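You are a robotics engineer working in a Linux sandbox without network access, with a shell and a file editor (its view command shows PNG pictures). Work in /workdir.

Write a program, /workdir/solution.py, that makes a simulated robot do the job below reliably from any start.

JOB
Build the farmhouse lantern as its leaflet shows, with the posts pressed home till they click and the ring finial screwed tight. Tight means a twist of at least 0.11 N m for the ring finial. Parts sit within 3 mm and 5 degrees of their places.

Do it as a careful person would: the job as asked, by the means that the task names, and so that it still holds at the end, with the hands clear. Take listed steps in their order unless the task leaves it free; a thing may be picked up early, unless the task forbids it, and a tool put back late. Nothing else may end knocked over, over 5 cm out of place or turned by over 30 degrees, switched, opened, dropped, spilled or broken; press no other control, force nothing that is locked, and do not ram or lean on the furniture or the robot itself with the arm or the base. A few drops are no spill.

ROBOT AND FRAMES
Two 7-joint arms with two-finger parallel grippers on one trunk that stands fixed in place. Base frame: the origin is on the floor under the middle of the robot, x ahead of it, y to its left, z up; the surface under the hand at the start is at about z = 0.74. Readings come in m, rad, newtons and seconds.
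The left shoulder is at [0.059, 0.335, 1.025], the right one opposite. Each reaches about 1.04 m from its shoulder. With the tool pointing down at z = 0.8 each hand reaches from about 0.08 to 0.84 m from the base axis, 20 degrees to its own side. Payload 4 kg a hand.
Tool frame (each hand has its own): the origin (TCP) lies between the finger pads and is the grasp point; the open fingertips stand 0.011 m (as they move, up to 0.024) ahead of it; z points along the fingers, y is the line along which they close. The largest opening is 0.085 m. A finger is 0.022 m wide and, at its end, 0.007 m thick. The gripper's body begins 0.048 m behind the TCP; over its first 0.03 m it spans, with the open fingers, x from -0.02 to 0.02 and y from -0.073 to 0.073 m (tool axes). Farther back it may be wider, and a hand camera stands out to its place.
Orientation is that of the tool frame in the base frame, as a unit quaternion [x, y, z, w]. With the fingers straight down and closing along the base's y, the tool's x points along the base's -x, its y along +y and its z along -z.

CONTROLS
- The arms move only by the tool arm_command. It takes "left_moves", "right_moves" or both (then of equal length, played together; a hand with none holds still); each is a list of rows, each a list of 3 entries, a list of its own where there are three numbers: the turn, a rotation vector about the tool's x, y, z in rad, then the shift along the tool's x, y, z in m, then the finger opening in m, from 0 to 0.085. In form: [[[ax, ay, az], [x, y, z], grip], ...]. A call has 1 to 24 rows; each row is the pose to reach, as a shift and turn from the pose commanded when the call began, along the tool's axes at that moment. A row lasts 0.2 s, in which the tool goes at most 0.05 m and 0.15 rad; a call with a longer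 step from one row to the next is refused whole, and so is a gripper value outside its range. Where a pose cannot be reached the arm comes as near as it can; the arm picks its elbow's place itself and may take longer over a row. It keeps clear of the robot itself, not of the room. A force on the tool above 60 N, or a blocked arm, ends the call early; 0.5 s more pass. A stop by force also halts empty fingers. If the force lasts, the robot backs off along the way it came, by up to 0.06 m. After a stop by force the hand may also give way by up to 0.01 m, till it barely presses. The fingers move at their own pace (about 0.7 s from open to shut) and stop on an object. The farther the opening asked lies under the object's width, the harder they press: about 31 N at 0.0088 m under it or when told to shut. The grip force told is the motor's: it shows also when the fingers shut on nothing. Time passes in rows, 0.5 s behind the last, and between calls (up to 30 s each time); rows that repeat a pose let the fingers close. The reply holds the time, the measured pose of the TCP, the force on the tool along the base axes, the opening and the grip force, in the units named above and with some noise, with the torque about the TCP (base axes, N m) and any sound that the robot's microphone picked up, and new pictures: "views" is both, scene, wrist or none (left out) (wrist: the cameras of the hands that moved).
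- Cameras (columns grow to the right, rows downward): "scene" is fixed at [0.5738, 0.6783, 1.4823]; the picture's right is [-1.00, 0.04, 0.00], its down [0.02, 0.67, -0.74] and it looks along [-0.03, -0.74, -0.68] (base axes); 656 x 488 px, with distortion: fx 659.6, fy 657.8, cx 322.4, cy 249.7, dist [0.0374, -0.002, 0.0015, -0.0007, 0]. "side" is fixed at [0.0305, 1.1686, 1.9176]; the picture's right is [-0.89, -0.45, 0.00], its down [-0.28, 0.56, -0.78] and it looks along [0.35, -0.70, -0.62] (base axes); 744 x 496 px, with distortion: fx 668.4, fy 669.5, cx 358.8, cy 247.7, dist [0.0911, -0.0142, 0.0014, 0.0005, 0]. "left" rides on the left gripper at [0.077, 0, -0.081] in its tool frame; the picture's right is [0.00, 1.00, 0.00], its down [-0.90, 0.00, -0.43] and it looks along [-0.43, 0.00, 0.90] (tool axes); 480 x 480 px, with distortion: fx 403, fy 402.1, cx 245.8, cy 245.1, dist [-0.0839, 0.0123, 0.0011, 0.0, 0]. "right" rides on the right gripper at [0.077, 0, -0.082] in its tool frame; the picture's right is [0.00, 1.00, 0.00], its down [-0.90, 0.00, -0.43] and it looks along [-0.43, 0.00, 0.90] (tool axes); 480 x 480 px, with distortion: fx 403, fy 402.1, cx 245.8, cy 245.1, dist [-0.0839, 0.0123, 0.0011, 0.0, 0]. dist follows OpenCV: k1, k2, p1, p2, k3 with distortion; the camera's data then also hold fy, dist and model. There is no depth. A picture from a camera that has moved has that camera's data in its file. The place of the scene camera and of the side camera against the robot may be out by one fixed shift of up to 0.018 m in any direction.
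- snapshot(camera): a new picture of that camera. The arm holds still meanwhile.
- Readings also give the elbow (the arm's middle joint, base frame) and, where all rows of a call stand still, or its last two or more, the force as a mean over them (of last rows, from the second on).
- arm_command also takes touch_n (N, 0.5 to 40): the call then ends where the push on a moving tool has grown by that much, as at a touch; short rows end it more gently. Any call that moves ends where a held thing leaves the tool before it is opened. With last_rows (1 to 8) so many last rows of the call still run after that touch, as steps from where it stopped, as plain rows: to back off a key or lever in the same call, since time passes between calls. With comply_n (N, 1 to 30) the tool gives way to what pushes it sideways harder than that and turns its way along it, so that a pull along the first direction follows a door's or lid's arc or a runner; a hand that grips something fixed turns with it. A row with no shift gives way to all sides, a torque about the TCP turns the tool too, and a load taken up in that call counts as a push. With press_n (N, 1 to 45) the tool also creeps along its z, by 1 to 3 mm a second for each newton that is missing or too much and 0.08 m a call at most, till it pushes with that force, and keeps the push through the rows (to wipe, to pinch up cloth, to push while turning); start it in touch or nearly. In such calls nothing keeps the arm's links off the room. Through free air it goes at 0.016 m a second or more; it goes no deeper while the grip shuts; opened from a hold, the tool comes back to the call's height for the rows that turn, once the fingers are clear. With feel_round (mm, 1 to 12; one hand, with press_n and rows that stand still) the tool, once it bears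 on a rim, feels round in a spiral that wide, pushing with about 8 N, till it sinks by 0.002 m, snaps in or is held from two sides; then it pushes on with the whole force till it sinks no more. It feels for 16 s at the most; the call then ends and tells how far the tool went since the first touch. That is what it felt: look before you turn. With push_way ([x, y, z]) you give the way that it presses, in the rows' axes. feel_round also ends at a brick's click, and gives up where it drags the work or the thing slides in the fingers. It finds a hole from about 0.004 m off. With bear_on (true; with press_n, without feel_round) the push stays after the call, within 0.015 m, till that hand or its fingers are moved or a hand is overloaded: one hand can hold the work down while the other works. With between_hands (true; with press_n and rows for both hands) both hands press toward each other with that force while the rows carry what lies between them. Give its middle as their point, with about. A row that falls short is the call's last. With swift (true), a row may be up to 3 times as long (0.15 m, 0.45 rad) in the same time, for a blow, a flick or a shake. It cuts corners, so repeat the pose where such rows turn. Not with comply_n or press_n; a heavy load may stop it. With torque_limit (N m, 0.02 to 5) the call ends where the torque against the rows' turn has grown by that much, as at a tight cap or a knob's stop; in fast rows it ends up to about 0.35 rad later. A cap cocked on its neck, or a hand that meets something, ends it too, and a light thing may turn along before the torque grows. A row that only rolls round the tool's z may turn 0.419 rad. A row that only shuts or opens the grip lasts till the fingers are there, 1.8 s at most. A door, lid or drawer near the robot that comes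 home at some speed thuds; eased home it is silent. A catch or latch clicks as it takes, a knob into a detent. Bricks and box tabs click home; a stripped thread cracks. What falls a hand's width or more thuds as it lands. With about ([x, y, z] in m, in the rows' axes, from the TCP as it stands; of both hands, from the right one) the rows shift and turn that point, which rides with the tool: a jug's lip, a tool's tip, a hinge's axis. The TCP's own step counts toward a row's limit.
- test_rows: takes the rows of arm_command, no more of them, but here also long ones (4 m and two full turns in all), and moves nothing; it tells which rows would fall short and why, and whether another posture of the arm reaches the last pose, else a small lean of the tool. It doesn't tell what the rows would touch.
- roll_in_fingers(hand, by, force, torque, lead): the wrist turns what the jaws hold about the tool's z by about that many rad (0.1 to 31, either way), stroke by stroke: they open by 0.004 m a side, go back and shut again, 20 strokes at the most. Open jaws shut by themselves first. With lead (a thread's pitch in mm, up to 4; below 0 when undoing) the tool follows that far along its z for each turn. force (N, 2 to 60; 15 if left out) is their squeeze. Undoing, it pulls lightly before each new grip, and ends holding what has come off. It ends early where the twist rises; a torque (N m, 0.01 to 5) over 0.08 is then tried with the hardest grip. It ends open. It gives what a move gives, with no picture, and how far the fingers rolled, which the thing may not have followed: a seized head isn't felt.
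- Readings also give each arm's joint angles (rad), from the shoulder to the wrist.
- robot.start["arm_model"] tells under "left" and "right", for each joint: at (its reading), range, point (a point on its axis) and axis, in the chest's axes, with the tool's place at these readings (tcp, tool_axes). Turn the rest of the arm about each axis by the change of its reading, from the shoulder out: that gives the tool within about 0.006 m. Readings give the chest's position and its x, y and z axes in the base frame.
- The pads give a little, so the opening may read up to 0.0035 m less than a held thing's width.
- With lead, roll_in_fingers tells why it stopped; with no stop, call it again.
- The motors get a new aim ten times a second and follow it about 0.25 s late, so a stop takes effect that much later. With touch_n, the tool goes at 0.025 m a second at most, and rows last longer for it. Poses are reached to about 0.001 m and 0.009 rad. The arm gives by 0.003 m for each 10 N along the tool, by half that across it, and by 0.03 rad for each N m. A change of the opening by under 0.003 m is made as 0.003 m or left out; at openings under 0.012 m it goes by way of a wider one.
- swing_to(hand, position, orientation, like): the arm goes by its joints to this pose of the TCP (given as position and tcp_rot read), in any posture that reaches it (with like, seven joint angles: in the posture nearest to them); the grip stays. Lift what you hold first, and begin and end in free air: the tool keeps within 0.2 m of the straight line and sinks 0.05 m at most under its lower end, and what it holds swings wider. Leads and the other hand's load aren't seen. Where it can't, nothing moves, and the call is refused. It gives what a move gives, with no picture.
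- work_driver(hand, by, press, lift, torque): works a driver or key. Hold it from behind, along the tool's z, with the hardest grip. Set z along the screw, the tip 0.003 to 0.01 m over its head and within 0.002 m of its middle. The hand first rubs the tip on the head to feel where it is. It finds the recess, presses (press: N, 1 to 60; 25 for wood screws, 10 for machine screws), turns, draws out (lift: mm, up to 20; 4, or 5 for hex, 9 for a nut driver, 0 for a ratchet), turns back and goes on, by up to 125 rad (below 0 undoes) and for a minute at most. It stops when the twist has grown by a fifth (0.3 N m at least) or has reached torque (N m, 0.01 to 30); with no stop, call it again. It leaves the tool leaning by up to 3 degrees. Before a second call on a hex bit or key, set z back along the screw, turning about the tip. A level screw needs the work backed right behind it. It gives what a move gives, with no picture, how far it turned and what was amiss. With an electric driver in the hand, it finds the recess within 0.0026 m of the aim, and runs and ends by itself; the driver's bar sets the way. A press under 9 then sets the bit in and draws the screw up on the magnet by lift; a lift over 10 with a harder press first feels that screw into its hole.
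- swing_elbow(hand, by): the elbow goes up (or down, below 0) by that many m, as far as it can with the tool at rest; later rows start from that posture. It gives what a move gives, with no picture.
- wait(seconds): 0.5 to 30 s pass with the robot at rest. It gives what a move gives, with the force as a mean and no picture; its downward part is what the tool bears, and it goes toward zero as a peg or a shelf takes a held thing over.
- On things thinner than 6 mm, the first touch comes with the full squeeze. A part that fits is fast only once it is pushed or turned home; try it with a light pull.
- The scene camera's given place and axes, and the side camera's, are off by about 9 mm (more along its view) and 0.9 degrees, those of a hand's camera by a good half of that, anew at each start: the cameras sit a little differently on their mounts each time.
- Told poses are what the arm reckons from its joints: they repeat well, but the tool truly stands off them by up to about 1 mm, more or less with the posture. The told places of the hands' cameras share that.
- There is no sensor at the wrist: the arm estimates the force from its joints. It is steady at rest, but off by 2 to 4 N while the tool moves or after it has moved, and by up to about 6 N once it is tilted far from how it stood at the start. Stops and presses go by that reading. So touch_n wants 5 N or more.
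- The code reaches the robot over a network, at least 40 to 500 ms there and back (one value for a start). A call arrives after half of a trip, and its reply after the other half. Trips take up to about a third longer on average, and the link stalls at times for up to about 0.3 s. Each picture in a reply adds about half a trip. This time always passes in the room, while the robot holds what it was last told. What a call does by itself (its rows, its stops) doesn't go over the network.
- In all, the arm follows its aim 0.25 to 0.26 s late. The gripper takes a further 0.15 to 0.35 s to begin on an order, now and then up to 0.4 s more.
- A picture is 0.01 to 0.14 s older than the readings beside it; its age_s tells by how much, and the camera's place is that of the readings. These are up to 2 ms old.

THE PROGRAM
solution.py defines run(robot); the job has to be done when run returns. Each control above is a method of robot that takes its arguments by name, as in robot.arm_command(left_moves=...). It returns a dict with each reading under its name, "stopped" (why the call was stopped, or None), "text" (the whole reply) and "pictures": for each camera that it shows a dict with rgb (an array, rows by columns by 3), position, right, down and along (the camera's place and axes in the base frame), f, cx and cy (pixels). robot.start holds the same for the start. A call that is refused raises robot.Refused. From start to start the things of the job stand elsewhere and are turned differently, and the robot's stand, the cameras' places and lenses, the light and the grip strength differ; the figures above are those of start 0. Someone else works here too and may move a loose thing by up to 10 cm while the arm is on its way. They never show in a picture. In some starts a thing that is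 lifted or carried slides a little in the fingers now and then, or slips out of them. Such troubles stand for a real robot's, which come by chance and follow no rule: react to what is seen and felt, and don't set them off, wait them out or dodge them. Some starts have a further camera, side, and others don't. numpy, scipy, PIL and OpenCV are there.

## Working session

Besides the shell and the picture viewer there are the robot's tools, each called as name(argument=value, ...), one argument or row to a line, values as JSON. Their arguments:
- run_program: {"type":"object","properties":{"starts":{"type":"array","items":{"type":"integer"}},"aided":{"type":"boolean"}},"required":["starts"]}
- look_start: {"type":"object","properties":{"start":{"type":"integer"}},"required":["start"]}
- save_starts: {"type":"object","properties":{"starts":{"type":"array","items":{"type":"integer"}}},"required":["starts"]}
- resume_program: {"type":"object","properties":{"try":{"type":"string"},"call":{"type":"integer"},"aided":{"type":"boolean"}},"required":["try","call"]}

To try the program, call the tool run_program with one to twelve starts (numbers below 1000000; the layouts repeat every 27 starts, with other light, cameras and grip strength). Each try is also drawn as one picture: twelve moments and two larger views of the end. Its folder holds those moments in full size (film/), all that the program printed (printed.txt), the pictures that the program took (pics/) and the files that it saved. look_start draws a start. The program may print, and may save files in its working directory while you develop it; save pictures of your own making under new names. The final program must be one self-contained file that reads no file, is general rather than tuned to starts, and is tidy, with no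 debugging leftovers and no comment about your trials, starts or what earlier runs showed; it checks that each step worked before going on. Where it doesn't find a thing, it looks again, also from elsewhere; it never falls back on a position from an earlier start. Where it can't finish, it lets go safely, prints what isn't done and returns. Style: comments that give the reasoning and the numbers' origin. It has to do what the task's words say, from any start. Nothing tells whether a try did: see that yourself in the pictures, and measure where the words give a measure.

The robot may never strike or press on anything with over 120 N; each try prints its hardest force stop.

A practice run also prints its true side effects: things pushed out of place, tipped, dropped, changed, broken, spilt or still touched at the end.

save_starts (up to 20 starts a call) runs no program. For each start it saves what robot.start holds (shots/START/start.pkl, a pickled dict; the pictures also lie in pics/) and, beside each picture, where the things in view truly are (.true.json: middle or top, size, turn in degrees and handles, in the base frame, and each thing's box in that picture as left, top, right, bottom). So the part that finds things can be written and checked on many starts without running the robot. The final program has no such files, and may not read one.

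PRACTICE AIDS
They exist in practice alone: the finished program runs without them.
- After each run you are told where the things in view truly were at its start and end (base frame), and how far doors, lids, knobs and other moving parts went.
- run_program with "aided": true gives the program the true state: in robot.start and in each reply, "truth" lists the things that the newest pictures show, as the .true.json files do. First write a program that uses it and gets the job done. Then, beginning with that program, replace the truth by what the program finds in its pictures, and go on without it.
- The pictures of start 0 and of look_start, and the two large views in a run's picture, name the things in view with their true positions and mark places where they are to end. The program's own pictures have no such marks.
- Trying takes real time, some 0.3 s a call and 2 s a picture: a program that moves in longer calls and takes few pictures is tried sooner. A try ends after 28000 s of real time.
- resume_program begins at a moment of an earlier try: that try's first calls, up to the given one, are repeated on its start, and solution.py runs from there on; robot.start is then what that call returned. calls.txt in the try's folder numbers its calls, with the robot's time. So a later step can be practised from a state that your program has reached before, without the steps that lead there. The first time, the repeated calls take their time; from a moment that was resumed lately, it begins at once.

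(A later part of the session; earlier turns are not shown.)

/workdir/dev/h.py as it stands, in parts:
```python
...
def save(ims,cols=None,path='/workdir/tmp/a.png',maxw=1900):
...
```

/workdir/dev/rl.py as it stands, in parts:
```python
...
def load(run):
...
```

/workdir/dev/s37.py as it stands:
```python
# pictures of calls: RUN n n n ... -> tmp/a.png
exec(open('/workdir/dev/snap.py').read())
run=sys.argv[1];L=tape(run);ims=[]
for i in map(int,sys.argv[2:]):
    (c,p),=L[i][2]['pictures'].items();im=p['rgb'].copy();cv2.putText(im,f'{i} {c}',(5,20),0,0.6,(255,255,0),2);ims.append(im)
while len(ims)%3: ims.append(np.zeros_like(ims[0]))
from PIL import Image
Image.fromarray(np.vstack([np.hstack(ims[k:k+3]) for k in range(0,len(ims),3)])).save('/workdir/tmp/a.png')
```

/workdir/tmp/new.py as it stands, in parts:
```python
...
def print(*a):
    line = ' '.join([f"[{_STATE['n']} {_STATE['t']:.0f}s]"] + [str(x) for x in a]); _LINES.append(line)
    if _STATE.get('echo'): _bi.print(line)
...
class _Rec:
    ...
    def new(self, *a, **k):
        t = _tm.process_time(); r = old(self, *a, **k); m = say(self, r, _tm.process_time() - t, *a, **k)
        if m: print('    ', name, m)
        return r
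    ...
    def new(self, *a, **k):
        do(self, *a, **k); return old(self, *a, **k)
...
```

View /workdir/tmp/a.png

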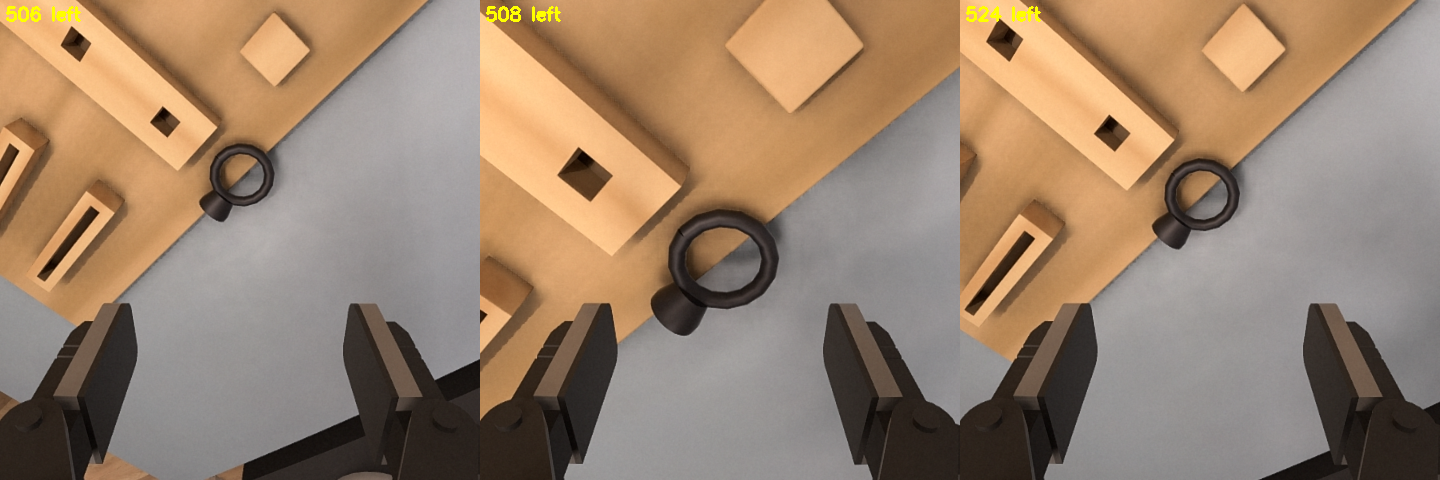

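```bash
cd /workdir && python3 - <<'EOF'
import pickle,numpy as np
L=pickle.load(open('/workdir/runs/028_start201/log.pkl','rb'))
for i in list(range(142,154))+list(range(366,380)):
    n,k,r=L[i]
    if isinstance(r,str): print(i,n,k.get('hand'),r[:200]); continue
    if 'left_position' in r: print(i,n,k.get('hand') or [x for x in k if 'moves' in x], 'L',r['left_position'],r['left_joint angles'],'R',r['right_position'],r['right_joint angles'],(r['stopped'] or '')[:40], r['left_force'], r['right_force'])
    else: print(i,n,k)
EOF
dev/lg 028_start201 352 392 210; ls runs/028_start201/film | head -20
```

```text
142 snapshot {'camera': 'left'}
143 swing_to left L [0.4559, -0.0381, 0.9356] [1.311, 0.796, 0.002, 2.098, -1.372, -1.255, 0.201] R [0.6462, -0.0227, 0.8903] [0.469, 0.799, -0.005, 1.189, -0.021, 0.916, 0.066]  [1.3, -1.4, -1.2] [-0.4, 2.2, -0.8]
144 swing_to left L [0.3555, -0.1082, 0.982] [0.737, 0.3, -0.059, 1.922, -0.681, 0.504, 0.007] R [0.6462, -0.0227, 0.8903] [0.469, 0.799, -0.005, 1.189, -0.021, 0.916, 0.066]  [1.2, -1.8, -2.8] [0.0, 2.2, -0.3]
145 swing_to left L [0.4925, 0.2295, 1.1505] [0.353, 0.014, 0.108, 1.592, 0.03, 1.129, -0.072] R [0.6462, -0.0226, 0.8903] [0.469, 0.799, -0.005, 1.189, -0.021, 0.916, 0.066]  [1.4, -1.6, 0.1] [-0.2, 1.9, 0.1]
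146 swing_to left L [0.6227, 0.2014, 1.0987] [0.286, 0.34, 0.0, 1.365, 0.14, 1.025, -0.337] R [0.6463, -0.0229, 0.8904] [0.469, 0.799, -0.005, 1.189, -0.021, 0.916, 0.066]  [-0.6, 1.0, 0.2] [-0.5, 1.7, 0.2]
147 snapshot {'camera': 'left'}
148 arm_command ['left_moves'] L [0.6229, 0.2015, 1.099] [0.286, 0.339, 0.002, 1.367, 0.14, 1.021, -0.337] R [0.6462, -0.0227, 0.8903] [0.469, 0.799, -0.005, 1.189, -0.021, 0.916, 0.066]  [0.2, 0.3, 0.3] [-0.5, 1.7, 0.1]
149 swing_to right L [0.6229, 0.2015, 1.099] [0.286, 0.339, 0.002, 1.367, 0.14, 1.021, -0.337] R [0.3596, -0.4099, 1.1001] [-0.248, -0.134, 0.017, 1.824, -0.002, 1.276, 0.005]  [1.6, 0.3, -0.4] [0.6, 1.0, 0.4]
150 swing_to left L [0.8067, 0.1417, 1.482] [0.339, 0.419, -0.134, 1.066, -1.379, -0.48, 0.049] R [0.3598, -0.41, 1.1] [-0.248, -0.133, 0.017, 1.822, 0.0, 1.278, 0.003]  [-4.2, -7.4, -2.2] [0.3, 0.8, 0.3]
151 swing_to left L [0.8075, 0.1491, 1.4611] [0.394, 0.463, -0.147, 1.004, -1.515, -0.67, -0.08] R [0.3598, -0.4099, 1.0999] [-0.248, -0.133, 0.017, 1.822, 0.0, 1.278, 0.005] stopped (left hand): the force on the to [0.4, -5.3, -6.3] [-1.6, 1.4, 1.4]
152 arm_command ['right_moves'] L [0.8053, 0.1505, 1.4671] [0.393, 0.456, -0.148, 1.0, -1.518, -0.667, -0.073] R [0.3601, -0.41, 1.1] [-0.248, -0.133, 0.017, 1.822, 0.0, 1.276, 0.005]  [2.2, -2.0, 0.2] [-1.1, 1.0, 1.4]
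153 swing_to left L [0.3602, 0.4099, 1.1] [-0.241, -0.133, 0.024, 1.822, 0.0, 1.278, 0.003] R [0.3601, -0.4099, 1.1] [-0.248, -0.133, 0.017, 1.822, 0.0, 1.276, 0.005]  [-0.1, 0.1, -1.0] [-1.1, 1.0, 1.7]
366 arm_command ['left_moves'] L [0.6125, 0.241, 1.134] [-0.012, 0.447, 0.024, 1.07, -0.353, 1.449, -0.93] R [0.5997, -0.1057, 0.9858] [0.072, 0.607, -0.031, 2.3, 0.653, -1.112, -0.133]  [1.9, -0.9, -0.6] [-0.9, 3.8, -0.6]
367 arm_command ['left_moves'] L [0.5781, 0.2768, 1.1354] [-0.051, 0.351, 0.023, 1.194, -0.293, 1.421, -0.77] R [0.5996, -0.1057, 0.9857] [0.072, 0.607, -0.031, 2.3, 0.653, -1.112, -0.133]  [1.5, -1.1, -1.1] [-0.9, 3.7, -0.6]
368 arm_command ['left_moves'] L [0.5404, 0.3106, 1.1344] [-0.087, 0.255, 0.024, 1.319, -0.234, 1.391, -0.613] R [0.5997, -0.1057, 0.9857] [0.072, 0.607, -0.031, 2.3, 0.653, -1.112, -0.133]  [0.6, -2.4, -0.8] [-0.8, 3.7, -0.8]
369 arm_command ['left_moves'] L [0.4988, 0.3409, 1.1297] [-0.12, 0.159, 0.03, 1.443, -0.175, 1.363, -0.459] R [0.5997, -0.1057, 0.9857] [0.072, 0.607, -0.031, 2.3, 0.653, -1.112, -0.133]  [0.2, -0.8, -1.5] [-0.7, 3.5, -0.8]
370 arm_command ['left_moves'] L [0.4531, 0.3676, 1.1233] [-0.148, 0.058, 0.037, 1.573, -0.115, 1.333, -0.307] R [0.5996, -0.1056, 0.9858] [0.072, 0.607, -0.031, 2.3, 0.653, -1.112, -0.133]  [1.5, -1.4, -0.3] [-0.7, 3.3, -0.6]
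371 arm_command ['left_moves'] L [0.4069, 0.391, 1.1132] [-0.173, -0.04, 0.054, 1.7, -0.058, 1.304, -0.154] R [0.5997, -0.1057, 0.9857] [0.072, 0.607, -0.031, 2.3, 0.651, -1.112, -0.133]  [0.6, -2.4, -1.5] [-0.6, 3.2, -0.8]
372 arm_command ['left_moves'] L [0.3601, 0.4103, 1.1003] [-0.182, -0.133, 0.07, 1.82, 0.014, 1.281, -0.016] R [0.5997, -0.1056, 0.9857] [0.072, 0.607, -0.031, 2.3, 0.651, -1.112, -0.133]  [1.1, -1.4, -0.7] [-0.8, 3.2, -0.8]
373 swing_to right L [0.3605, 0.4098, 1.1004] [-0.18, -0.131, 0.068, 1.819, 0.014, 1.283, -0.017] R [0.6214, -0.0113, 1.0928] [0.639, 0.55, 0.009, 1.054, 0.267, 1.187, -0.691]  [1.0, -0.9, -0.1] [-2.1, 1.3, -0.4]
374 snapshot {'camera': 'right'}
375 swing_to right L [0.3604, 0.4098, 1.1] [-0.18, -0.131, 0.068, 1.819, 0.014, 1.283, -0.017] R [0.6214, -0.232, 1.0924] [0.215, 0.318, -0.009, 1.421, 0.115, 0.977, -0.265]  [0.1, -0.5, -0.5] [-1.0, 2.5, 0.5]
376 snapshot {'camera': 'right'}
377 swing_to right L [0.3604, 0.41, 1.1] [-0.18, -0.131, 0.068, 1.819, 0.014, 1.283, -0.017] R [0.562, 0.2083, 1.0817] [1.026, 0.846, -0.002, 0.623, 0.529, 1.354, -1.059]  [0.1, 0.9, -1.2] [-0.9, 1.8, -0.1]
378 snapshot {'camera': 'right'}
379 swing_to right L [0.3604, 0.4099, 1.1001] [-0.18, -0.131, 0.068, 1.819, 0.014, 1.283, -0.017] R [0.531, 0.0619, 1.0737] [1.103, 0.695, 0.028, 1.119, 0.866, 1.436, -1.773]  [1.1, 1.1, -0.9] [-0.8, 2.9, -1.2]
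[352 868s] refine_askew panel edges 0.74 colour [0.63 0.59] moved [-0.07 -0.13  0.9  -0.32  9.46  0.66] vs truth [-0.5 17.3  1. ] tilt 0.2/0
[355 874s] take width 6.0 in hand [ 0.   -0.13  0.   -0.    0.   -0.51]
[359 880s] gauge_held panel agree 0.82 lantern 0.88 slid [ -0.38   0.02   0.4  -13.75   0.12  13.39] base [ 0.05 -0.3  -2.14 -1.27] 2.6s
[359 880s] align feet [  1.84 -17.25 175.66] turn [-0.3  -0.74 -0.32] vs truth [ 0.3 -1.9 -0.8] tilt 0.9/1
[372 901s] swing_to left False posture off [ 0.08 -0.    0.07 -0.    0.01  0.   -0.01] pose [ 0.12 -0.27 -0.1   0.22 -0.26 -0.27]
[378 915s] panel 1: the panel can't be put on a bare spot
[383 931s] follow_lantern True vs truth [ 1.2  0.  -1.5] tilt 0.0/0 0.4s
[390 947s] panel 1: the panel can't be put on a bare spot
00_0s.png
01_46s.png
02_103s.png
03_150s.png
04_220s.png
05_280s.png
06_398s.png
07_516s.png
08_709s.png
09_1007s.png
10_1117s.png
11_1281s.png
```

```bash
cd /workdir && dev/lg 028_start201 335 356 210; grep "seek panel" runs/028_start201/log.txt | head -2 | cut -c1-400; cat dev/s17.py; python3 - <<'EOF'
from PIL import Image
a=Image.open('/workdir/runs/028_start201/film/06_398s.png');print(a.size)
b=Image.open('/workdir/start0/pics/000_side.png').convert('RGB');c=Image.open('/workdir/start0/pics/000_scene.png').convert('RGB')
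W=Image.new('RGB',(a.width+b.width,max(a.height,b.height)));W.paste(a,(0,0));W.paste(b,(a.width,0));W.save('/workdir/tmp/a.png')
EOF
```

```text
[336 834s] gauge_free post True agree 0.89 lantern 0.91 base [-0.01  0.3   0.14 -0.31] error [-0.04  0.04  0.36 -0.01  0.27  1.47] vs truth [ 0.8 -0.1 -0.6] tilt 0.1/0
[336 834s] done: post 4
[339 842s] reach_in left lean 3 cam -15 at [ 0.62 -0.07  0.93]
[340 844s] arm_command left stopped in row 9 (left hand)F [1.3, -0.6, 0.8]
[341 847s] arm_command left  ['heard: snap'] F [-0.8, 2.0, 25.5]
[341 847s] press 26 at [618.2 -69.4 927.3] F [-0.8  2.  25.5] M [0.64 0.34 0.09]
[342 848s] done: pressing post 4 home
[346 856s] approach left take lean 40 cam 90 at [0.58 0.31 0.88] | leave lean 40 cam 90 at [ 0.71 -0.01  0.9 ]
[346 856s] viewpoint right lean 75 cam 40 at [ 0.6  -0.11  0.99] 1.7s
[348 860s] refine_askew panel edges 0.92 colour [0.79 0.82] moved [-0.01  0.    0.34 -0.48  2.67 -0.1 ] vs truth [0.5 2.1 0. ] tilt 0.1/0
[350 865s] refine_askew panel edges 0.79 colour [0.74 0.68] moved [-0.   -0.13  0.39 -0.17  5.69  0.3 ] vs truth [0.1 7.7 0.3] tilt 0.1/0
[352 868s] refine_askew panel edges 0.74 colour [0.63 0.59] moved [-0.07 -0.13  0.9  -0.32  9.46  0.66] vs truth [-0.5 17.3  1. ] tilt 0.2/0
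[355 874s] take width 6.0 in hand [ 0.   -0.13  0.   -0.    0.   -0.51]
[19 64s]      seek panel 1 4.3s [0.64 0.31 0.81] tilt 0 vs truth [1.2 0.6 0. ] tilt 0.3/0
[19 64s]      seek panel 3 3.2s [0.77 0.31 0.81] tilt 0 vs truth [ 1.8  0.7 -0.2] tilt 0.1/0; [0.71 0.31 0.81] tilt 0 vs truth [1.5 0.6 0. ] tilt 0.0/0; [0.58 0.3  0.81] tilt 0 vs truth [ 0.9 -0.6  0.1] tilt 0.0/0
exec(open('/workdir/dev/snap.py').read())
ims=[]
for arg in sys.argv[1:]:
    run,n=arg.split(':');n=int(n);s=[s for s in snaps(run,'check') if s['n']==n][0]
    W=restore(run,s);p=W.part;v=view_at(W,n);T,e,_=W.scene.refine(p.kind,p.T,[v],[p],spread=2.5*MM)
    S=Sight(v,p.kind.shape,backwards(v.chain)+[T]);print(arg,round(e,2),apply(T,p.kind.shape.middle),T[:3,2],T[:3,1])
    ims.append(cv2.resize(draw(v,[S],3,'auto',0.6),(420,420)))
save(ims,3)
(640, 400)
```

View /workdir/tmp/a.png

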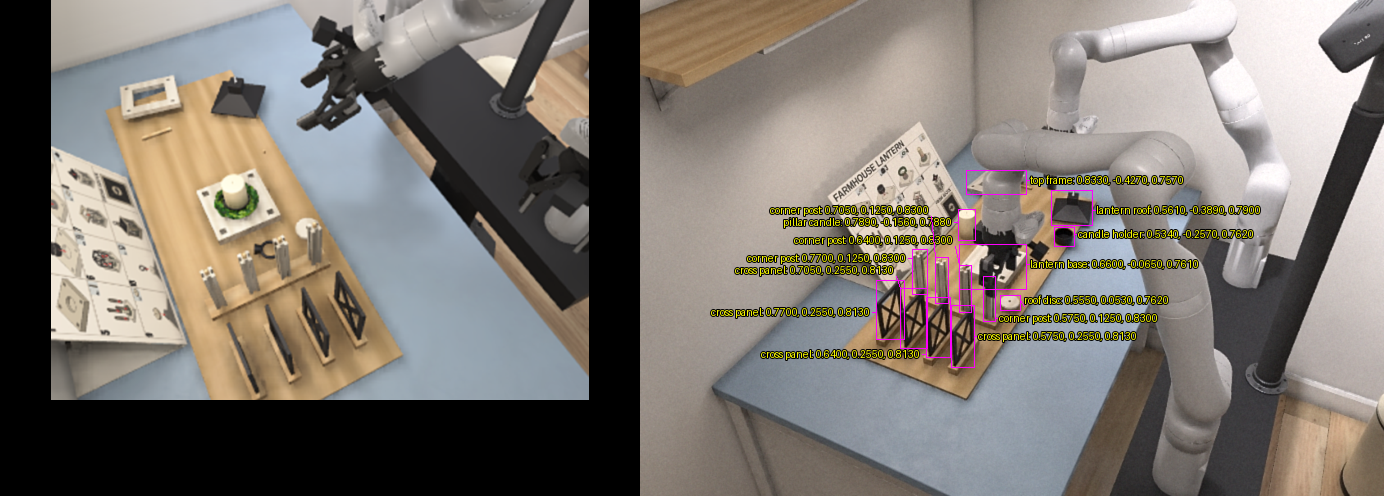

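```bash
cd /workdir && cat dev/h.py | head -40; python3 - <<'EOF'
import json,numpy as np,cv2
c=json.load(open('/workdir/start0/pics/000_side.json'));print(c.keys())
K=np.array([[c['f'],0,c['cx']],[0,c['fy'],c['cy']],[0,0,1]])
def ray(u,v):
    p=cv2.undistortPoints(np.array([[[u,v]]],float),K,np.array(c['dist']))[0,0]
    return np.array(c['right'])*p[0]+np.array(c['down'])*p[1]+np.array(c['along'])
o=np.array(c['position'])
for name,(u,v),z in (('table far-left corner',(73,387),0.74),('table far-right',(335,148),0.74),('shelf corner',(40,82),1.40),('shelf corner',(40,82),1.46),('shelf corner',(40,82),1.52),('shelf front edge',(225,2),1.46),('shelf left edge',(0,70),1.46)):
    d=ray(u,v);print(name,z,np.round(o+d*(z-o[2])/d[2],3))
EOF
python3 dev/s17.py 028_start201:348 028_start201:350 028_start201:352
```

```text
import sys,pickle,glob,time
import numpy as np
np.set_printoptions(precision=3,suppress=True,linewidth=170)
for _f in sorted(glob.glob('/workdir/src/[a-z]_*.py')): exec(compile(open(_f).read(),_f,'exec'),globals())
from PIL import Image
def six(T): s=to_six(T); return np.r_[s[:3]/DEG,s[3:]/MM]
def draw(view,sights,scale=2,crop=None,gamma=0.8,rgb=None):
    im=(255*((view.picture['rgb'] if rgb is None else rgb)/255.)**gamma).astype(np.uint8)
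    im=cv2.resize(im,None,fx=scale,fy=scale,interpolation=cv2.INTER_CUBIC)
    pts=[]
    for s in sights:
        if s.view is not view or not len(s.samples): continue
        s.measure(2.2)
        for a,o,c in zip(s.at,s.offset,s.clear):
            col=(0,255,0) if abs(o)<1.2 and c>0.25 else (255,0,0)
            cv2.circle(im,tuple(np.round(((a+0.5)*scale-0.5)*16).astype(int)),12,col,-1,cv2.LINE_AA,4)
        pts.append(s.at)
    if crop=='auto' and pts:
        p=np.vstack(pts);lo=np.maximum(p.min(0)-12,0).astype(int);hi=(p.max(0)+12).astype(int);crop=(lo[0],lo[1],hi[0],hi[1])
    if crop and crop!='auto': im=im[crop[1]*scale:crop[3]*scale,crop[0]*scale:crop[2]*scale]
    return im
def save(ims,cols=None,path='/workdir/tmp/a.png',maxw=1900):
    cols=cols or len(ims); rows=[]
    for k in range(0,len(ims),cols):
        r=ims[k:k+cols];H=max(o.shape[0] for o in r)
        rows.append(np.hstack([np.pad(o,((0,H-o.shape[0]+2),(0,2),(0,0))) for o in r]))
    W=max(r.shape[1] for r in rows)
    M=np.vstack([np.pad(r,((0,0),(0,W-r.shape[1]),(0,0))) for r in rows])
    f=min(1,maxw/M.shape[1],1500/M.shape[0])
    if f<1: M=cv2.resize(M,None,fx=f,fy=f,interpolation=cv2.INTER_AREA)
    Image.fromarray(M).save(path)
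class Still:
    Refused=RuntimeError
    def __init__(s,start): s.start=start
TRUE={'base':'lantern base','candle holder':'candle holder','wreath':'boxwood candle ring','candle':'pillar candle','post':'corner post','panel':'cross panel','top frame':'top frame','roof':'lantern roof','disc':'roof disc','ring finial':'ring finial'}
def versus(kind,T,truth):
    c=apply(T,kind.shape.middle);L=[t for t in truth if t['name']==TRUE[kind.name]]
    if not L: return 'no truth'
    t=min(L,key=lambda t:norm(np.array(t['centre'])-c))
    return f"{kind.name:13s} d {np.round((c-t['centre'])*1000,1)} tilt {tilt_of(T)/DEG:.1f}/{t['tilt']} yaw {wrap(yaw_of(T)/DEG-t['yaw'],90) if kind.turns else 0:.1f}"
dict_keys(['position', 'right', 'down', 'along', 'f', 'cx', 'cy', 'fy', 'dist', 'model', 'age_s'])
table far-left corner 0.74 [1.039 0.571 0.74 ]
table far-right 0.74 [ 1.021 -0.614  0.74 ]
shelf corner 1.4 [1.031 0.422 1.4  ]
shelf corner 1.46 [0.915 0.509 1.46 ]
shelf corner 1.52 [0.799 0.595 1.52 ]
shelf front edge 1.46 [0.881 0.072 1.46 ]
shelf left edge 1.46 [1.002 0.506 1.46 ]
028_start201:348 0.92 [0.575 0.307 0.813] [ 0.001 -0.     1.   ] [-0.004  1.     0.   ]
028_start201:350 0.79 [0.575 0.313 0.813] [-0.001 -0.     1.   ] [-0.011  1.     0.   ]
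028_start201:352 0.74 [0.575 0.322 0.814] [-0.004  0.001  1.   ] [-0.027  1.    -0.001]
```

View /workdir/tmp/a.png

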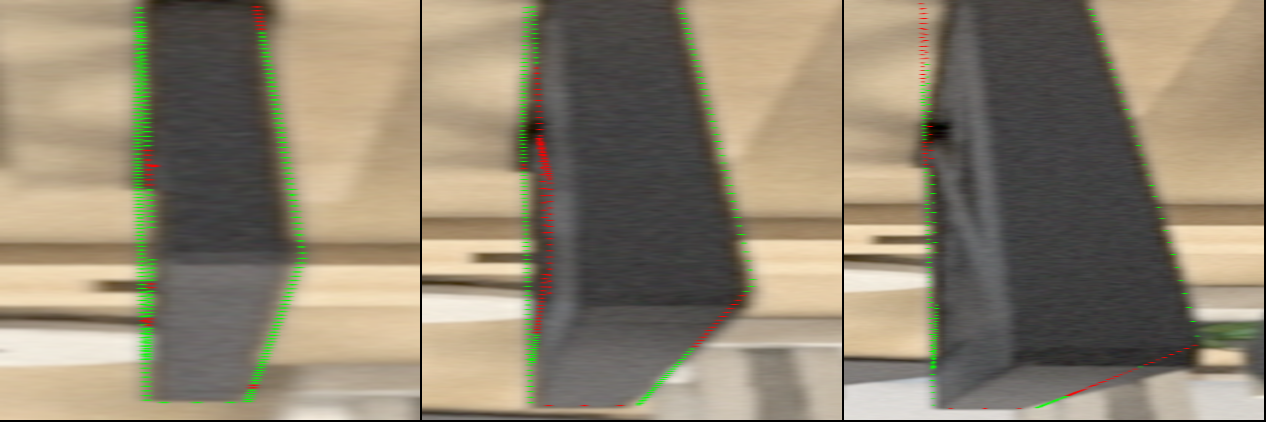

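```bash
cd /workdir && dev/lg 028_start210 127 162 260; python3 - <<'EOF'
import pickle
L=pickle.load(open('/workdir/runs/028_start210/log.pkl','rb'))
print([(i,list(r['pictures'])[0]) for i,(n,k,r) in enumerate(L) if 127<i<162 and isinstance(r,dict) and r.get('pictures')])
EOF
python3 dev/s37.py 028_start210 $(python3 -c "
import pickle
L=pickle.load(open('/workdir/runs/028_start210/log.pkl','rb'))
print(*[i for i,(n,k,r) in enumerate(L) if 127<i<162 and isinstance(r,dict) and r.get('pictures')][:3])"); cat src/e_find.py
```

```text
[127 313s] candle: FORCED DROP of the candle at 0.93 [ 0.62 -0.02  0.85]
[129 318s] arm_command left  ["left hand out of reach, approached as far as the arm can: row 13 (row 13: the arm would meet the robot's body; short by 0.011 m and 0.0 rad)"] F [1.7, 2.1, 4.3]
[132 323s] arm_command left  ["left hand out of reach, approached as far as the arm can: row 1 (row 1: the arm would meet the robot's body; short by 0.008 m and 0.0 rad)"] F [1.7, 2.1, 4.3]
[140 351s] follow_lantern True vs truth [ 0.   0.5 -0.4] tilt 0.0/0 0.1s
[140 351s] gauge_free candle False agree 0.36 lantern 0.84 base [ 0.    0.1  -0.14  0.16] error [-0. -0. -0.  0.  0.  0.] vs truth [ 10.7 -12.7  -5.4] tilt 0.0/71
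[142 358s] strays candle 3 views 4s 
[142 358s] seek candle 0 4.8s 
[142 358s] strays candle 3 views 4s 
[142 358s] seek candle 0 4.6s 
[148 377s] strays candle 6 views 23s 
[148 377s] seek candle 0 27.6s 
[148 377s] strays candle 6 views 21s 
[148 377s] seek candle 0 25.5s 
[154 425s] strays candle 9 views 33s 
[154 425s] seek candle 0 39.6s 
[154 425s] strays candle 9 views 33s 
[154 425s] seek candle 0 39.0s 
[161 478s] strays candle 12 views 35s 
[161 478s] seek candle 0 40.0s 
[161 478s] strays candle 12 views 35s 
[161 478s] seek candle 0 40.5s 
[161 478s] strays candle 12 views 33s 
[161 478s] seek candle 0 38.9s 
[161 478s] gauge_free candle False agree 0.36 lantern 0.84 base [ 0.    0.1  -0.14  0.16] error [-0. -0. -0.  0.  0.  0.] vs truth [ 10.7 -12.7  -5.4] tilt 0.0/71
[161 478s] candle: no candle is to be seen
[(137, 'right'), (140, 'right'), (142, 'right'), (144, 'right'), (146, 'right'), (148, 'left'), (150, 'right'), (152, 'right'), (154, 'left'), (156, 'right'), (159, 'right'), (161, 'left')]


# ------------------------------------------------------------------------------------------
# Finding parts by their colour and their silhouette
# ------------------------------------------------------------------------------------------

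def ramp(x, zero, one):
    return np.clip((x - zero) / (one - zero), 0, 1)


def colours(image):
    """How white, black and green each pixel is, from 0 to 1. Hue and brightness are taken as
    logarithms against the wooden board in the same picture, which cancels the camera's cast
    and exposure. Against the board the table is 0.65 less warm and the white parts 0.35 less."""
    r, g, b = np.log(image + 6).transpose(2, 0, 1)
    warm, red, light = r - b, r - g, (r + g + b) / 3
    lit = light > np.percentile(light, 90) - 0.9
    wood = lit & (warm > 0.33) & (red > 0.1)
    ground = wood | (lit & (warm < -0.08))
    green = ramp(g - np.maximum(r, b), 0.0, 0.1) * ramp(g - (r + b) / 2, 0.1, 0.18)
    warm = warm - (np.median(warm[wood]) if wood.mean() > 0.03 else 0.48)
    red = red - (np.median(red[wood]) if wood.mean() > 0.03 else 0.17)
    light = light - np.median(light[ground] if ground.mean() > 0.05 else light[lit])
    no_wood, no_table = ramp(red, -0.035, -0.075), ramp(warm, -0.56, -0.47)
    # Black faces that mirror the lamps are nearly as bright as the table in the shade.
    black = np.maximum(ramp(light, -0.85, -1.15), no_wood * ramp(light, -0.42 + 0.15 * no_table, -0.62 + 0.15 * no_table))
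    white = no_wood * no_table * ramp(light, -0.8, -0.55)
    return {"white": white * (1 - green), "black": black * (1 - green), "green": green, "any": np.maximum.reduce([white, black, green])}


def silhouette(view, solids, T, size, corner=(0, 0), scale=1.0):
    """A mask of the pixels that solids cover, in a window of the picture at some scale."""
    mask = np.zeros((size[1], size[0]), np.uint8)
    points = apply(inv(view.T) @ T, np.vstack([solid.corners for solid in solids]))
    pixels = np.round(((view.pixels(points) + 0.5 - corner) * scale - 0.5) * 8).astype(np.int32)
    first = 0
    for solid in solids:
        these = slice(first, first + len(solid.corners))
        first = these.stop
        if points[these, 2].max() > 0.01:
            cv2.fillConvexPoly(mask, cv2.convexHull(pixels[these]), 1, cv2.LINE_8, 3)
    return mask


def grown(mask, by):
    return cv2.dilate(mask, cv2.getStructuringElement(cv2.MORPH_ELLIPSE, (2 * by + 1, 2 * by + 1)))


def uncovered(view, bodies):
    """1 for the pixels that none of these bodies comes near, else 0."""
    covered = sum((silhouette(view, body.solids, body.T, view.size) for body in bodies), np.zeros(view.size[::-1], np.uint8))
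    return 1 - grown((covered > 0).astype(np.uint8), 2).astype(np.float32)


class Scan:
    """What one view says about a colour: +1 where it shows, -1 where it doesn't, and 0 where
    the robot or a body that is accounted for may hide it. Foils are bodies of another colour:
    they may hide it too, but if it shows on them, something lies in front."""

    GRAIN = 1.5 * MM   # the size of a pixel at which silhouettes are compared

    def __init__(self, view, colour, bodies, foils=()):
        self.view, shows = view, view.colours[colour].astype(np.float32)
        self.known = uncovered(view, view.screens + list(bodies)) * np.maximum(uncovered(view, foils), shows)
        self.signs = (2 * shows - 1) * self.known

    def window(self, image, corner, size, scale):
        M = np.array([[1, 0, corner[0] * scale], [0, 1, corner[1] * scale]]) / scale + [[0, 0, 0.5 / scale - 0.5]] * 2
        return cv2.warpAffine(image, M, tuple(size), flags=cv2.INTER_LINEAR | cv2.WARP_INVERSE_MAP)

    def template(self, shape, T):
        """Weights that sum to 1/2 inside the silhouette and to -1/2 in a band round it."""
        points = apply(inv(self.view.T) @ T, shape.corners)
        pixels = self.view.pixels(points)
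        if points[:, 2].min() < 0.03 or (pixels.max(0) < 0).any() or (pixels.min(0) > self.view.size).any():
            return None
        scale = min(1.0, points[:, 2].mean() / self.view.focal[0] / self.GRAIN)
        corner = pixels.min(0) - 6 / scale
        size = (np.ptp(pixels, axis=0) * scale + 12).astype(int)
        inner = silhouette(self.view, shape.solids, T, size, corner, scale)
        band = grown(inner, 4) - grown(inner, 1)
        return (inner / inner.sum() - band / band.sum()).astype(np.float32) / 2, corner, size, scale

    def verdict(self, shape, T):
        """How well the silhouette fits (1 at best), and the share of it that could be seen. A clear
        band counts only as far as the inside shows too."""
        made = self.template(shape, T)
        if made is None:
            return 0.0, 0.0
        weights, *frame = made
        known = self.window(self.known, *frame)
        inside, both = (np.maximum(weights, 0) * known).sum(), (np.abs(weights) * known).sum()
        share = min(both, 2.5 * inside)
        return float((weights * self.window(self.signs, *frame)).sum() * share / max(both, 1e-6)), float(share)

    def slide(self, shape, T, reach):
        """The best score within reach of a pose, sliding on the level, and the pose that has it."""
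        made = self.template(shape, T)
        if made is None:
            return 0.0, T
        weights, corner, size, scale = made
        rim = int(reach / self.GRAIN)
        area = self.window(self.signs, corner - rim / scale, size + 2 * rim, scale)
        _, score, _, best = cv2.minMaxLoc(cv2.matchTemplate(area, weights, cv2.TM_CCORR))
        middle = apply(T, shape.middle)
        moved = self.view.on_plane(self.view.project(middle) + (np.array(best) - rim) / scale, middle[2])[0]
        return score, shift(moved - middle) @ T

    def scores(self, shape, T, moves):
        """The score after each of these small shifts of a pose."""
        made = self.template(shape, T)
        if made is None:
            return np.zeros(len(moves))
        weights, corner, size, scale = made
        middle = apply(T, shape.middle)
        steps = (self.view.project(middle + moves) - self.view.project(middle)) * scale
        rim = min(int(np.abs(steps).max()) + 1, 60)
        area = self.window(self.signs, corner - rim / scale, size + 2 * rim, scale)
        return sample(cv2.matchTemplate(area, weights, cv2.TM_CCORR), steps + rim)

    def promising(self, shape, T, reach):
        """Whether there is enough of the colour near a pose to make up half the silhouette."""
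        made = self.template(shape, T)
        if made is None:
            return False
        weights, corner, size, scale = made
        rim = int(reach / self.GRAIN) + (size.max() - size) // 2
        return (self.window(self.signs, corner - rim / scale, size + 2 * rim, scale) > 0).sum() > 0.45 * (weights > 0).sum()


def verdict(scans, shape, T):
    """The silhouette's fit over several views. What is less than 0.8 in sight loses in proportion."""
    scores, shares = np.array([scan.verdict(shape, T) for scan in scans]).T
    return float(scores @ shares / max(shares @ shares, 0.8 * shares.max(), 1e-6)), float(shares.max())


def lattice(*steps):
    return np.stack(np.meshgrid(*steps, indexing="ij"), -1)


def clumps(scans, grid, size, count):
    """The middles of the largest clumps of a grid's points at which two or more views show the colour and none denies it."""
    votes = np.zeros(grid.shape[:3])
    for scan in scans:
        pixels = scan.view.project(grid)
        signs = sample(grown(cv2.blur(scan.signs, (3, 3)), 3), pixels) * scan.view.inside(pixels)
        votes += np.minimum(signs, 3 * signs)
    hull, found = np.clip(votes - 1.2, 0, 2), []
    for _ in range(count):
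        peak = grid[np.unravel_index(uniform_filter(hull, max(3, int(size / norm(grid[1, 0, 0] - grid[0, 0, 0])))).argmax(), hull.shape)]
        near = hull * (norm(grid - peak) < size)
        if near.sum() > 5:
            found.append(np.average(grid.reshape(-1, 3), 0, near.ravel()))
        hull = hull - near
    return found


def tumbled(scans, kind, centre, reach, count):
    """The poses near a point, turned anyhow, whose silhouettes fit best: 600 turns at random, and
    then the best of them again with smaller and smaller changes. The best level ones go with them."""
    shape, dice, cube = kind.shape, np.random.default_rng(0), lattice(*[np.linspace(-1, 1, 13)] * 3).reshape(-1, 3)

    def placed(T, reach):
        scores = np.mean([scan.scores(shape, T, cube * reach) for scan in scans], 0) - 0.01 * norm(cube)
        return scores.max(), shift(cube[scores.argmax()] * reach) @ T

    def best_of(found):
        best = []
        for score, T in sorted(found, key=lambda f: -f[0]):
            if len(best) < count and all(apart(T, other)[1] > 12 * DEG for _, other in best):
                best.append((score, T))
        return best

    best = best_of([placed(pose(axes, centre) @ shift(-shape.middle), reach) for axes in Rotation.random(600, dice).as_matrix()])
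    for spread in (10, 6, 3):
        best = best_of(best + [placed(turn_about(apply(T, shape.middle), dice.normal(0, spread * DEG, 3)) @ T, 12 * MM)
                               for _, T in best for _ in range(10)])
    for rest in kind.rests:
        best += best_of([placed(upright(centre, yaw * DEG) @ rest @ shift(-shape.middle), reach) for yaw in range(0, 360, 8)])[:2]
    return [T for _, T in best]
```

View /workdir/tmp/a.png

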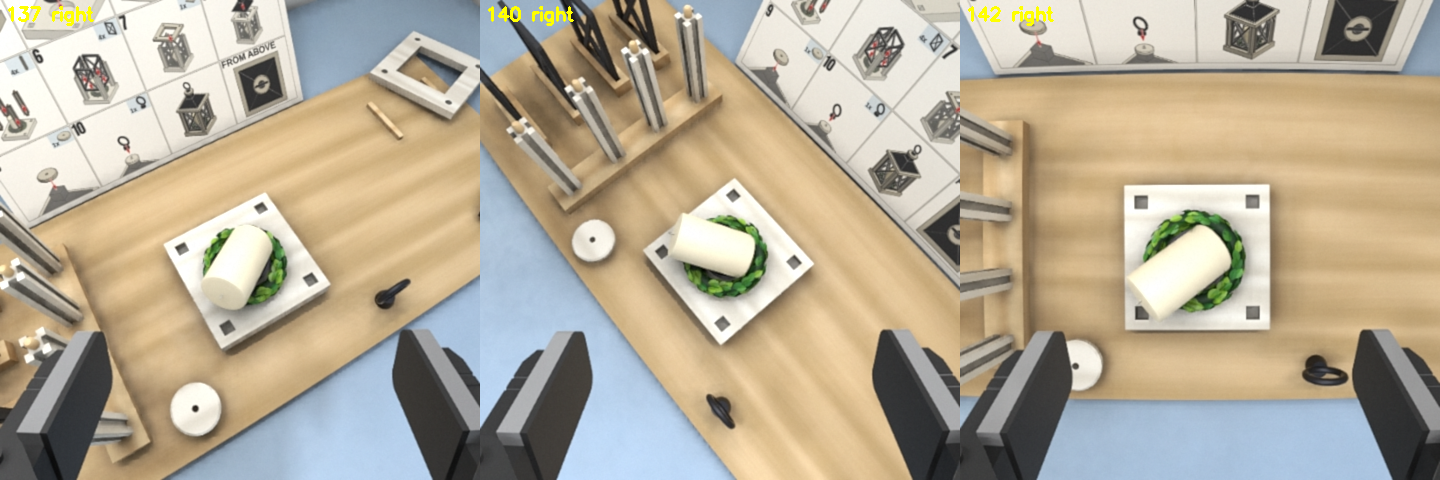

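```bash
cd /workdir && cat src/b_view.py | sed -n 1,243p
```

```text
# ------------------------------------------------------------------------------------------
# Pictures, and fitting shapes to their edges
# ------------------------------------------------------------------------------------------

class Unknown:
    """A pose to be estimated, with its prior spread about and along its own axes."""

    def __init__(self, T, turn_sigma, shift_sigma):
        self.T = self.prior = np.array(T, float)
        self.sigma = np.r_[np.broadcast_to(turn_sigma, 3), np.broadcast_to(shift_sigma, 3)]


class Inverse:
    """The inverse of an Unknown, as a link in a chain of poses."""

    def __init__(self, of):
        self.of = of

    @property
    def T(self):
        return inv(self.of.T)


def product(chain):
    T = np.eye(4)
    for link in chain:
        T = T @ (link if isinstance(link, np.ndarray) else link.T)
    return T


def backwards(chain):
    return [inv(k) if isinstance(k, np.ndarray) else k.of if isinstance(k, Inverse) else Inverse(k) for k in chain[::-1]]


def slopes(chain, points, gains, unknowns):
    """How gains . (chain @ points) changes with small turns and shifts of the unknowns."""
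    rows = np.zeros((len(points), 6 * len(unknowns)))
    for k, link in enumerate(chain):
        inverted = isinstance(link, Inverse)
        for column, unknown in enumerate(unknowns):
            if unknown is (link.of if inverted else link):
                cut = k if inverted else k + 1
                local = gains @ product(chain[:cut])[:3, :3]
                moved = np.c_[np.cross(apply(product(chain[cut:]), points), local), local]
                rows[:, 6 * column:6 * column + 6] += -moved if inverted else moved
    return rows


def sample(image, pixels):
    """Bilinear look-up for any array of pixel places."""
    flat = pixels.reshape(-1, 2).astype(np.float32)
    padded = np.pad(flat, ((0, -len(flat) % 1024), (0, 0))).reshape(-1, 1024, 2)
    values = cv2.remap(image, padded, None, cv2.INTER_LINEAR, borderMode=cv2.BORDER_REPLICATE)
    return values.reshape((-1,) + image.shape[2:])[:len(flat)].reshape(pixels.shape[:-1] + image.shape[2:])


class View:
    """One picture. chain is the camera's pose as a product of known and unknown poses; screens
    are the bodies of the robot as they stood when it was taken."""

    def __init__(self, picture, chain, screens=()):
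        self.picture, self.chain, self.screens = picture, list(chain), list(screens)
        self.focal = np.array([picture["f"], picture.get("fy", picture["f"])])
        self.centre = np.array([picture["cx"], picture["cy"]])
        self.dist = np.asarray(picture.get("dist", np.zeros(5)), float)
        self.size = np.array(picture["rgb"].shape[1::-1])

    @cached_property
    def image(self):
        return cv2.GaussianBlur(self.picture["rgb"].astype(np.float32), (0, 0), 0.6)

    @cached_property
    def colours(self):
        return colours(self.image)

    @property
    def T(self):
        return product(self.chain)

    def pixels(self, points):
        """Camera frame to pixels, by OpenCV's lens model. What is behind or far aside lands far out."""
        p = np.clip(points[..., :2] / np.maximum(points[..., 2:], 1e-3), -1.5, 1.5)
        x, y = p[..., 0], p[..., 1]
        k1, k2, p1, p2, k3 = self.dist
        r2 = x * x + y * y
        radial = 1 + r2 * (k1 + r2 * (k2 + r2 * k3))
        bent = np.stack([x * radial + 2 * p1 * x * y + p2 * (r2 + 2 * x * x),
                         y * radial + p1 * (r2 + 2 * y * y) + 2 * p2 * x * y], -1)
        return bent * self.focal + self.centre

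    def project(self, points):
        return self.pixels(apply(inv(self.T), points))

    def inside(self, pixels, border=3):
        return ((pixels > border) & (pixels < self.size - 1 - border)).all(-1)

    def on_plane(self, pixels, z):
        """The points at height z that these pixels look at."""
        K = np.array([[self.focal[0], 0, self.centre[0]], [0, self.focal[1], self.centre[1]], [0, 0, 1]])
        flat = cv2.undistortPoints(np.asarray(pixels, float).reshape(-1, 1, 2), K, self.dist)[:, 0]
        T = self.T
        rays = np.c_[flat, np.ones(len(flat))] @ T[:3, :3].T
        return T[:3, 3] + rays * ((z - T[2, 3]) / np.minimum(rays[:, 2], -1e-3))[:, None]

    def hidden(self, points, bodies):
        """Which of these points (base frame) lie behind the robot or one of the bodies."""
        eye = self.T[:3, 3]
        hidden = np.zeros(len(points), bool)
        for body in self.screens + list(bodies):
            back = inv(body.T)
            local, lens = apply(back, points), apply(back, eye)
            for solid in body.solids:
                if solid.distance(lens) > 3 * MM:
                    hidden |= solid.hides(lens, local, 0.8 * MM)
        return hidden


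class Sight:
    """One shape in one view. chain leads from the shape's frame to the camera's; others are
    the bodies that may stand in front of it."""

    FAINT = 2.5  # grey levels per pixel; the grain alone gives up to about 2

    def __init__(self, view, shape, chain, others=()):
        self.view, self.shape, self.chain, self.others = view, shape, chain, others
        self.grain = max(1.0, shape.leaves * view.focal[0] / max(product(chain)[2, 3], 0.05))   # pixels that count as one
        self.choose()

    @cached_property
    def image(self):
        if not self.shape.leaves:
            return self.view.image
        return cv2.GaussianBlur(40 * (1 - self.view.colours["green"]), (0, 0), 0.4 * self.grain)[..., None]

    def choose(self):
        """Keep the edge samples that can be seen from the camera."""
        M = product(self.chain)
        eye = inv(M)[:3, 3]
        s = self.shape.samples
        towards = unit(eye - s[:, :3])
        first, second = (s[:, 6:9] * towards).sum(1), (s[:, 9:12] * towards).sum(1)
        # A crease beside a face that is seen nearly edge-on merges with that face's far edge.
        keep = ((first > 0) != (second > 0)) | ((s[:, 12] > 0) & (np.minimum(first, second) > 0.08))
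        s = s[keep & (np.abs((s[:, 3:6] * towards).sum(1)) < 0.998)]
        s = s[self.view.inside(self.view.pixels(apply(M, s[:, :3])))]
        if len(s):
            for solid in self.shape.solids:
                s = s[~solid.hides(eye, s[:, :3], -0.25 * MM)]
            s = s[~self.view.hidden(apply(self.view.T @ M, s[:, :3]), self.others)]
        self.samples = s

    def lay_out(self):
        """Pixels of the samples, their outward normals in the picture, and how many pixels a
        sample moves along that normal for a step in the camera's frame."""
        M, s = product(self.chain), self.samples
        points = apply(M, s[:, :3])
        self.at = self.view.pixels(points)
        slope = np.stack([self.view.pixels(points + 1e-5 * axis) - self.at for axis in np.eye(3)], -1) / 1e-5
        along = np.einsum("nij,nj->ni", slope, s[:, 3:6] @ M[:3, :3].T)
        normal = unit(along[:, ::-1] * [1, -1])
        gain = np.einsum("ni,nij->nj", normal, slope)
        sign = np.where((gain * ((s[:, 6:9] + s[:, 9:12]) @ M[:3, :3].T)).sum(1) < 0, -1.0, 1.0)[:, None]
        self.normal, self.gain = normal * sign * self.grain, gain * sign / self.grain
        # Samples closer than two pixels tell the same thing, so they share one vote.
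        self.vote = np.minimum(norm(along) * self.shape.SPACING * MM / (2 * self.grain), 1.0)

    def measure(self, reach):
        """For each sample, how far along its normal the picture's edge lies, and how clear that is."""
        self.lay_out()
        steps = np.arange(-reach - 1.5, reach + 1.6, 0.5)
        line = self.at[:, None] + steps[:, None] * self.normal[:, None]
        beside = (self.normal[:, ::-1] * [1, -1])[:, None]
        profile = sum(sample(self.image, line + k * beside) for k in (-1, 0, 1)) / 3
        change = profile[:, 2:] - profile[:, :-2]
        strength = np.sqrt((change ** 2).mean(-1))
        strength[(self.samples[:, 13:] > 0) & (change.sum(-1) < 0)] = 0
        before, here, after = strength[:, :-2], strength[:, 1:-1], strength[:, 2:]
        peak = (here >= before) & (here > after) & (here > self.FAINT)
        offset = steps[2:-2] + 0.25 * (before - after) / np.minimum(before - 2 * here + after, -1e-6) * peak
        merit = peak * np.sqrt(here) * np.exp(-0.5 * (offset / (0.7 * reach)) ** 2)
        best = np.arange(len(merit)), merit.argmax(1)
        self.offset = offset[best]
        self.clear = np.where(merit[best] > 0, np.clip(here[best] / 12, 0, 1), 0.0)

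    def matched(self, within):
        """The votes of the samples that lie on an edge, and the votes of all that should show."""
        if not len(self.samples):
            return 0.0, 0.0
        self.measure(within + 1)
        return float(self.vote @ ((np.abs(self.offset) < within) & (self.clear > 0.25))), float(self.vote.sum())


def agreement(sights, within=1.2):
    """The share of the expected edges that the pictures show; a mere glimpse counts for little."""
    hits, total = np.sum([(0.0, 0.0)] + [sight.matched(within) for sight in sights], 0)
    return hits / (total + 8)


def unknowns_of(sights):
    links = [link.of if isinstance(link, Inverse) else link for sight in sights for link in sight.chain]
    return list({id(link): link for link in links if isinstance(link, Unknown)}.values())


def fit(sights, reaches=(8, 6, 4, 3, 2, 2, 1.5)):
    """Move the unknown poses till the shapes' edges lie on the pictures' edges: robust least
    squares, with the search narrowing from round to round. One edge is found to about 0.15 px,
    but its samples all err alike; counting 1 px for each keeps the priors at their due weight."""
    unknowns = unknowns_of(sights)
    prior = np.concatenate([u.sigma for u in unknowns]) ** -2
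    for number, reach in enumerate(reaches):
        if number in (2, 5):
            for sight in sights:
                sight.choose()
        seen = [sight for sight in sights if len(sight.samples)]
        if not seen:
            return
        for sight in seen:
            sight.measure(reach)
        J = np.vstack([slopes(sight.chain, sight.samples[:, :3], sight.gain, unknowns) for sight in seen])
        offsets = np.concatenate([sight.offset for sight in seen])
        weights = np.concatenate([sight.clear * sight.vote for sight in seen])
        away = np.concatenate([to_six(inv(u.prior) @ u.T) for u in unknowns])
        step = np.zeros(len(prior))
        for scale in (0.8, 0.5, 0.3, 0.25):
            robust = weights / (1 + ((offsets - J @ step) / (scale * reach)) ** 2) ** 2
            step = np.linalg.solve(J.T @ (J * robust[:, None]) + np.diag(prior), J.T @ (robust * offsets) - prior * away)
        for k, u in enumerate(unknowns):
            u.T = u.T @ from_six(step[6 * k:6 * k + 6])


def doubt(sights, chain, points):
    """How well these sights can tell points at the end of chain (worst sigma; z counts by half)."""
    unknowns = unknowns_of(sights)
    H = np.diag(np.concatenate([u.sigma for u in unknowns]) ** -2)
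    for sight in sights:
        if len(sight.samples):
            sight.lay_out()
            J = slopes(sight.chain, sight.samples[:, :3], sight.gain, unknowns)
            H += J.T @ (J * sight.vote[:, None])
    J = slopes(chain, np.repeat(points, 3, 0), np.tile([X, Y, Z / 2], (len(points), 1)), unknowns)
    return float(np.sqrt(np.diag(J @ np.linalg.solve(H, J.T)).max()))
```

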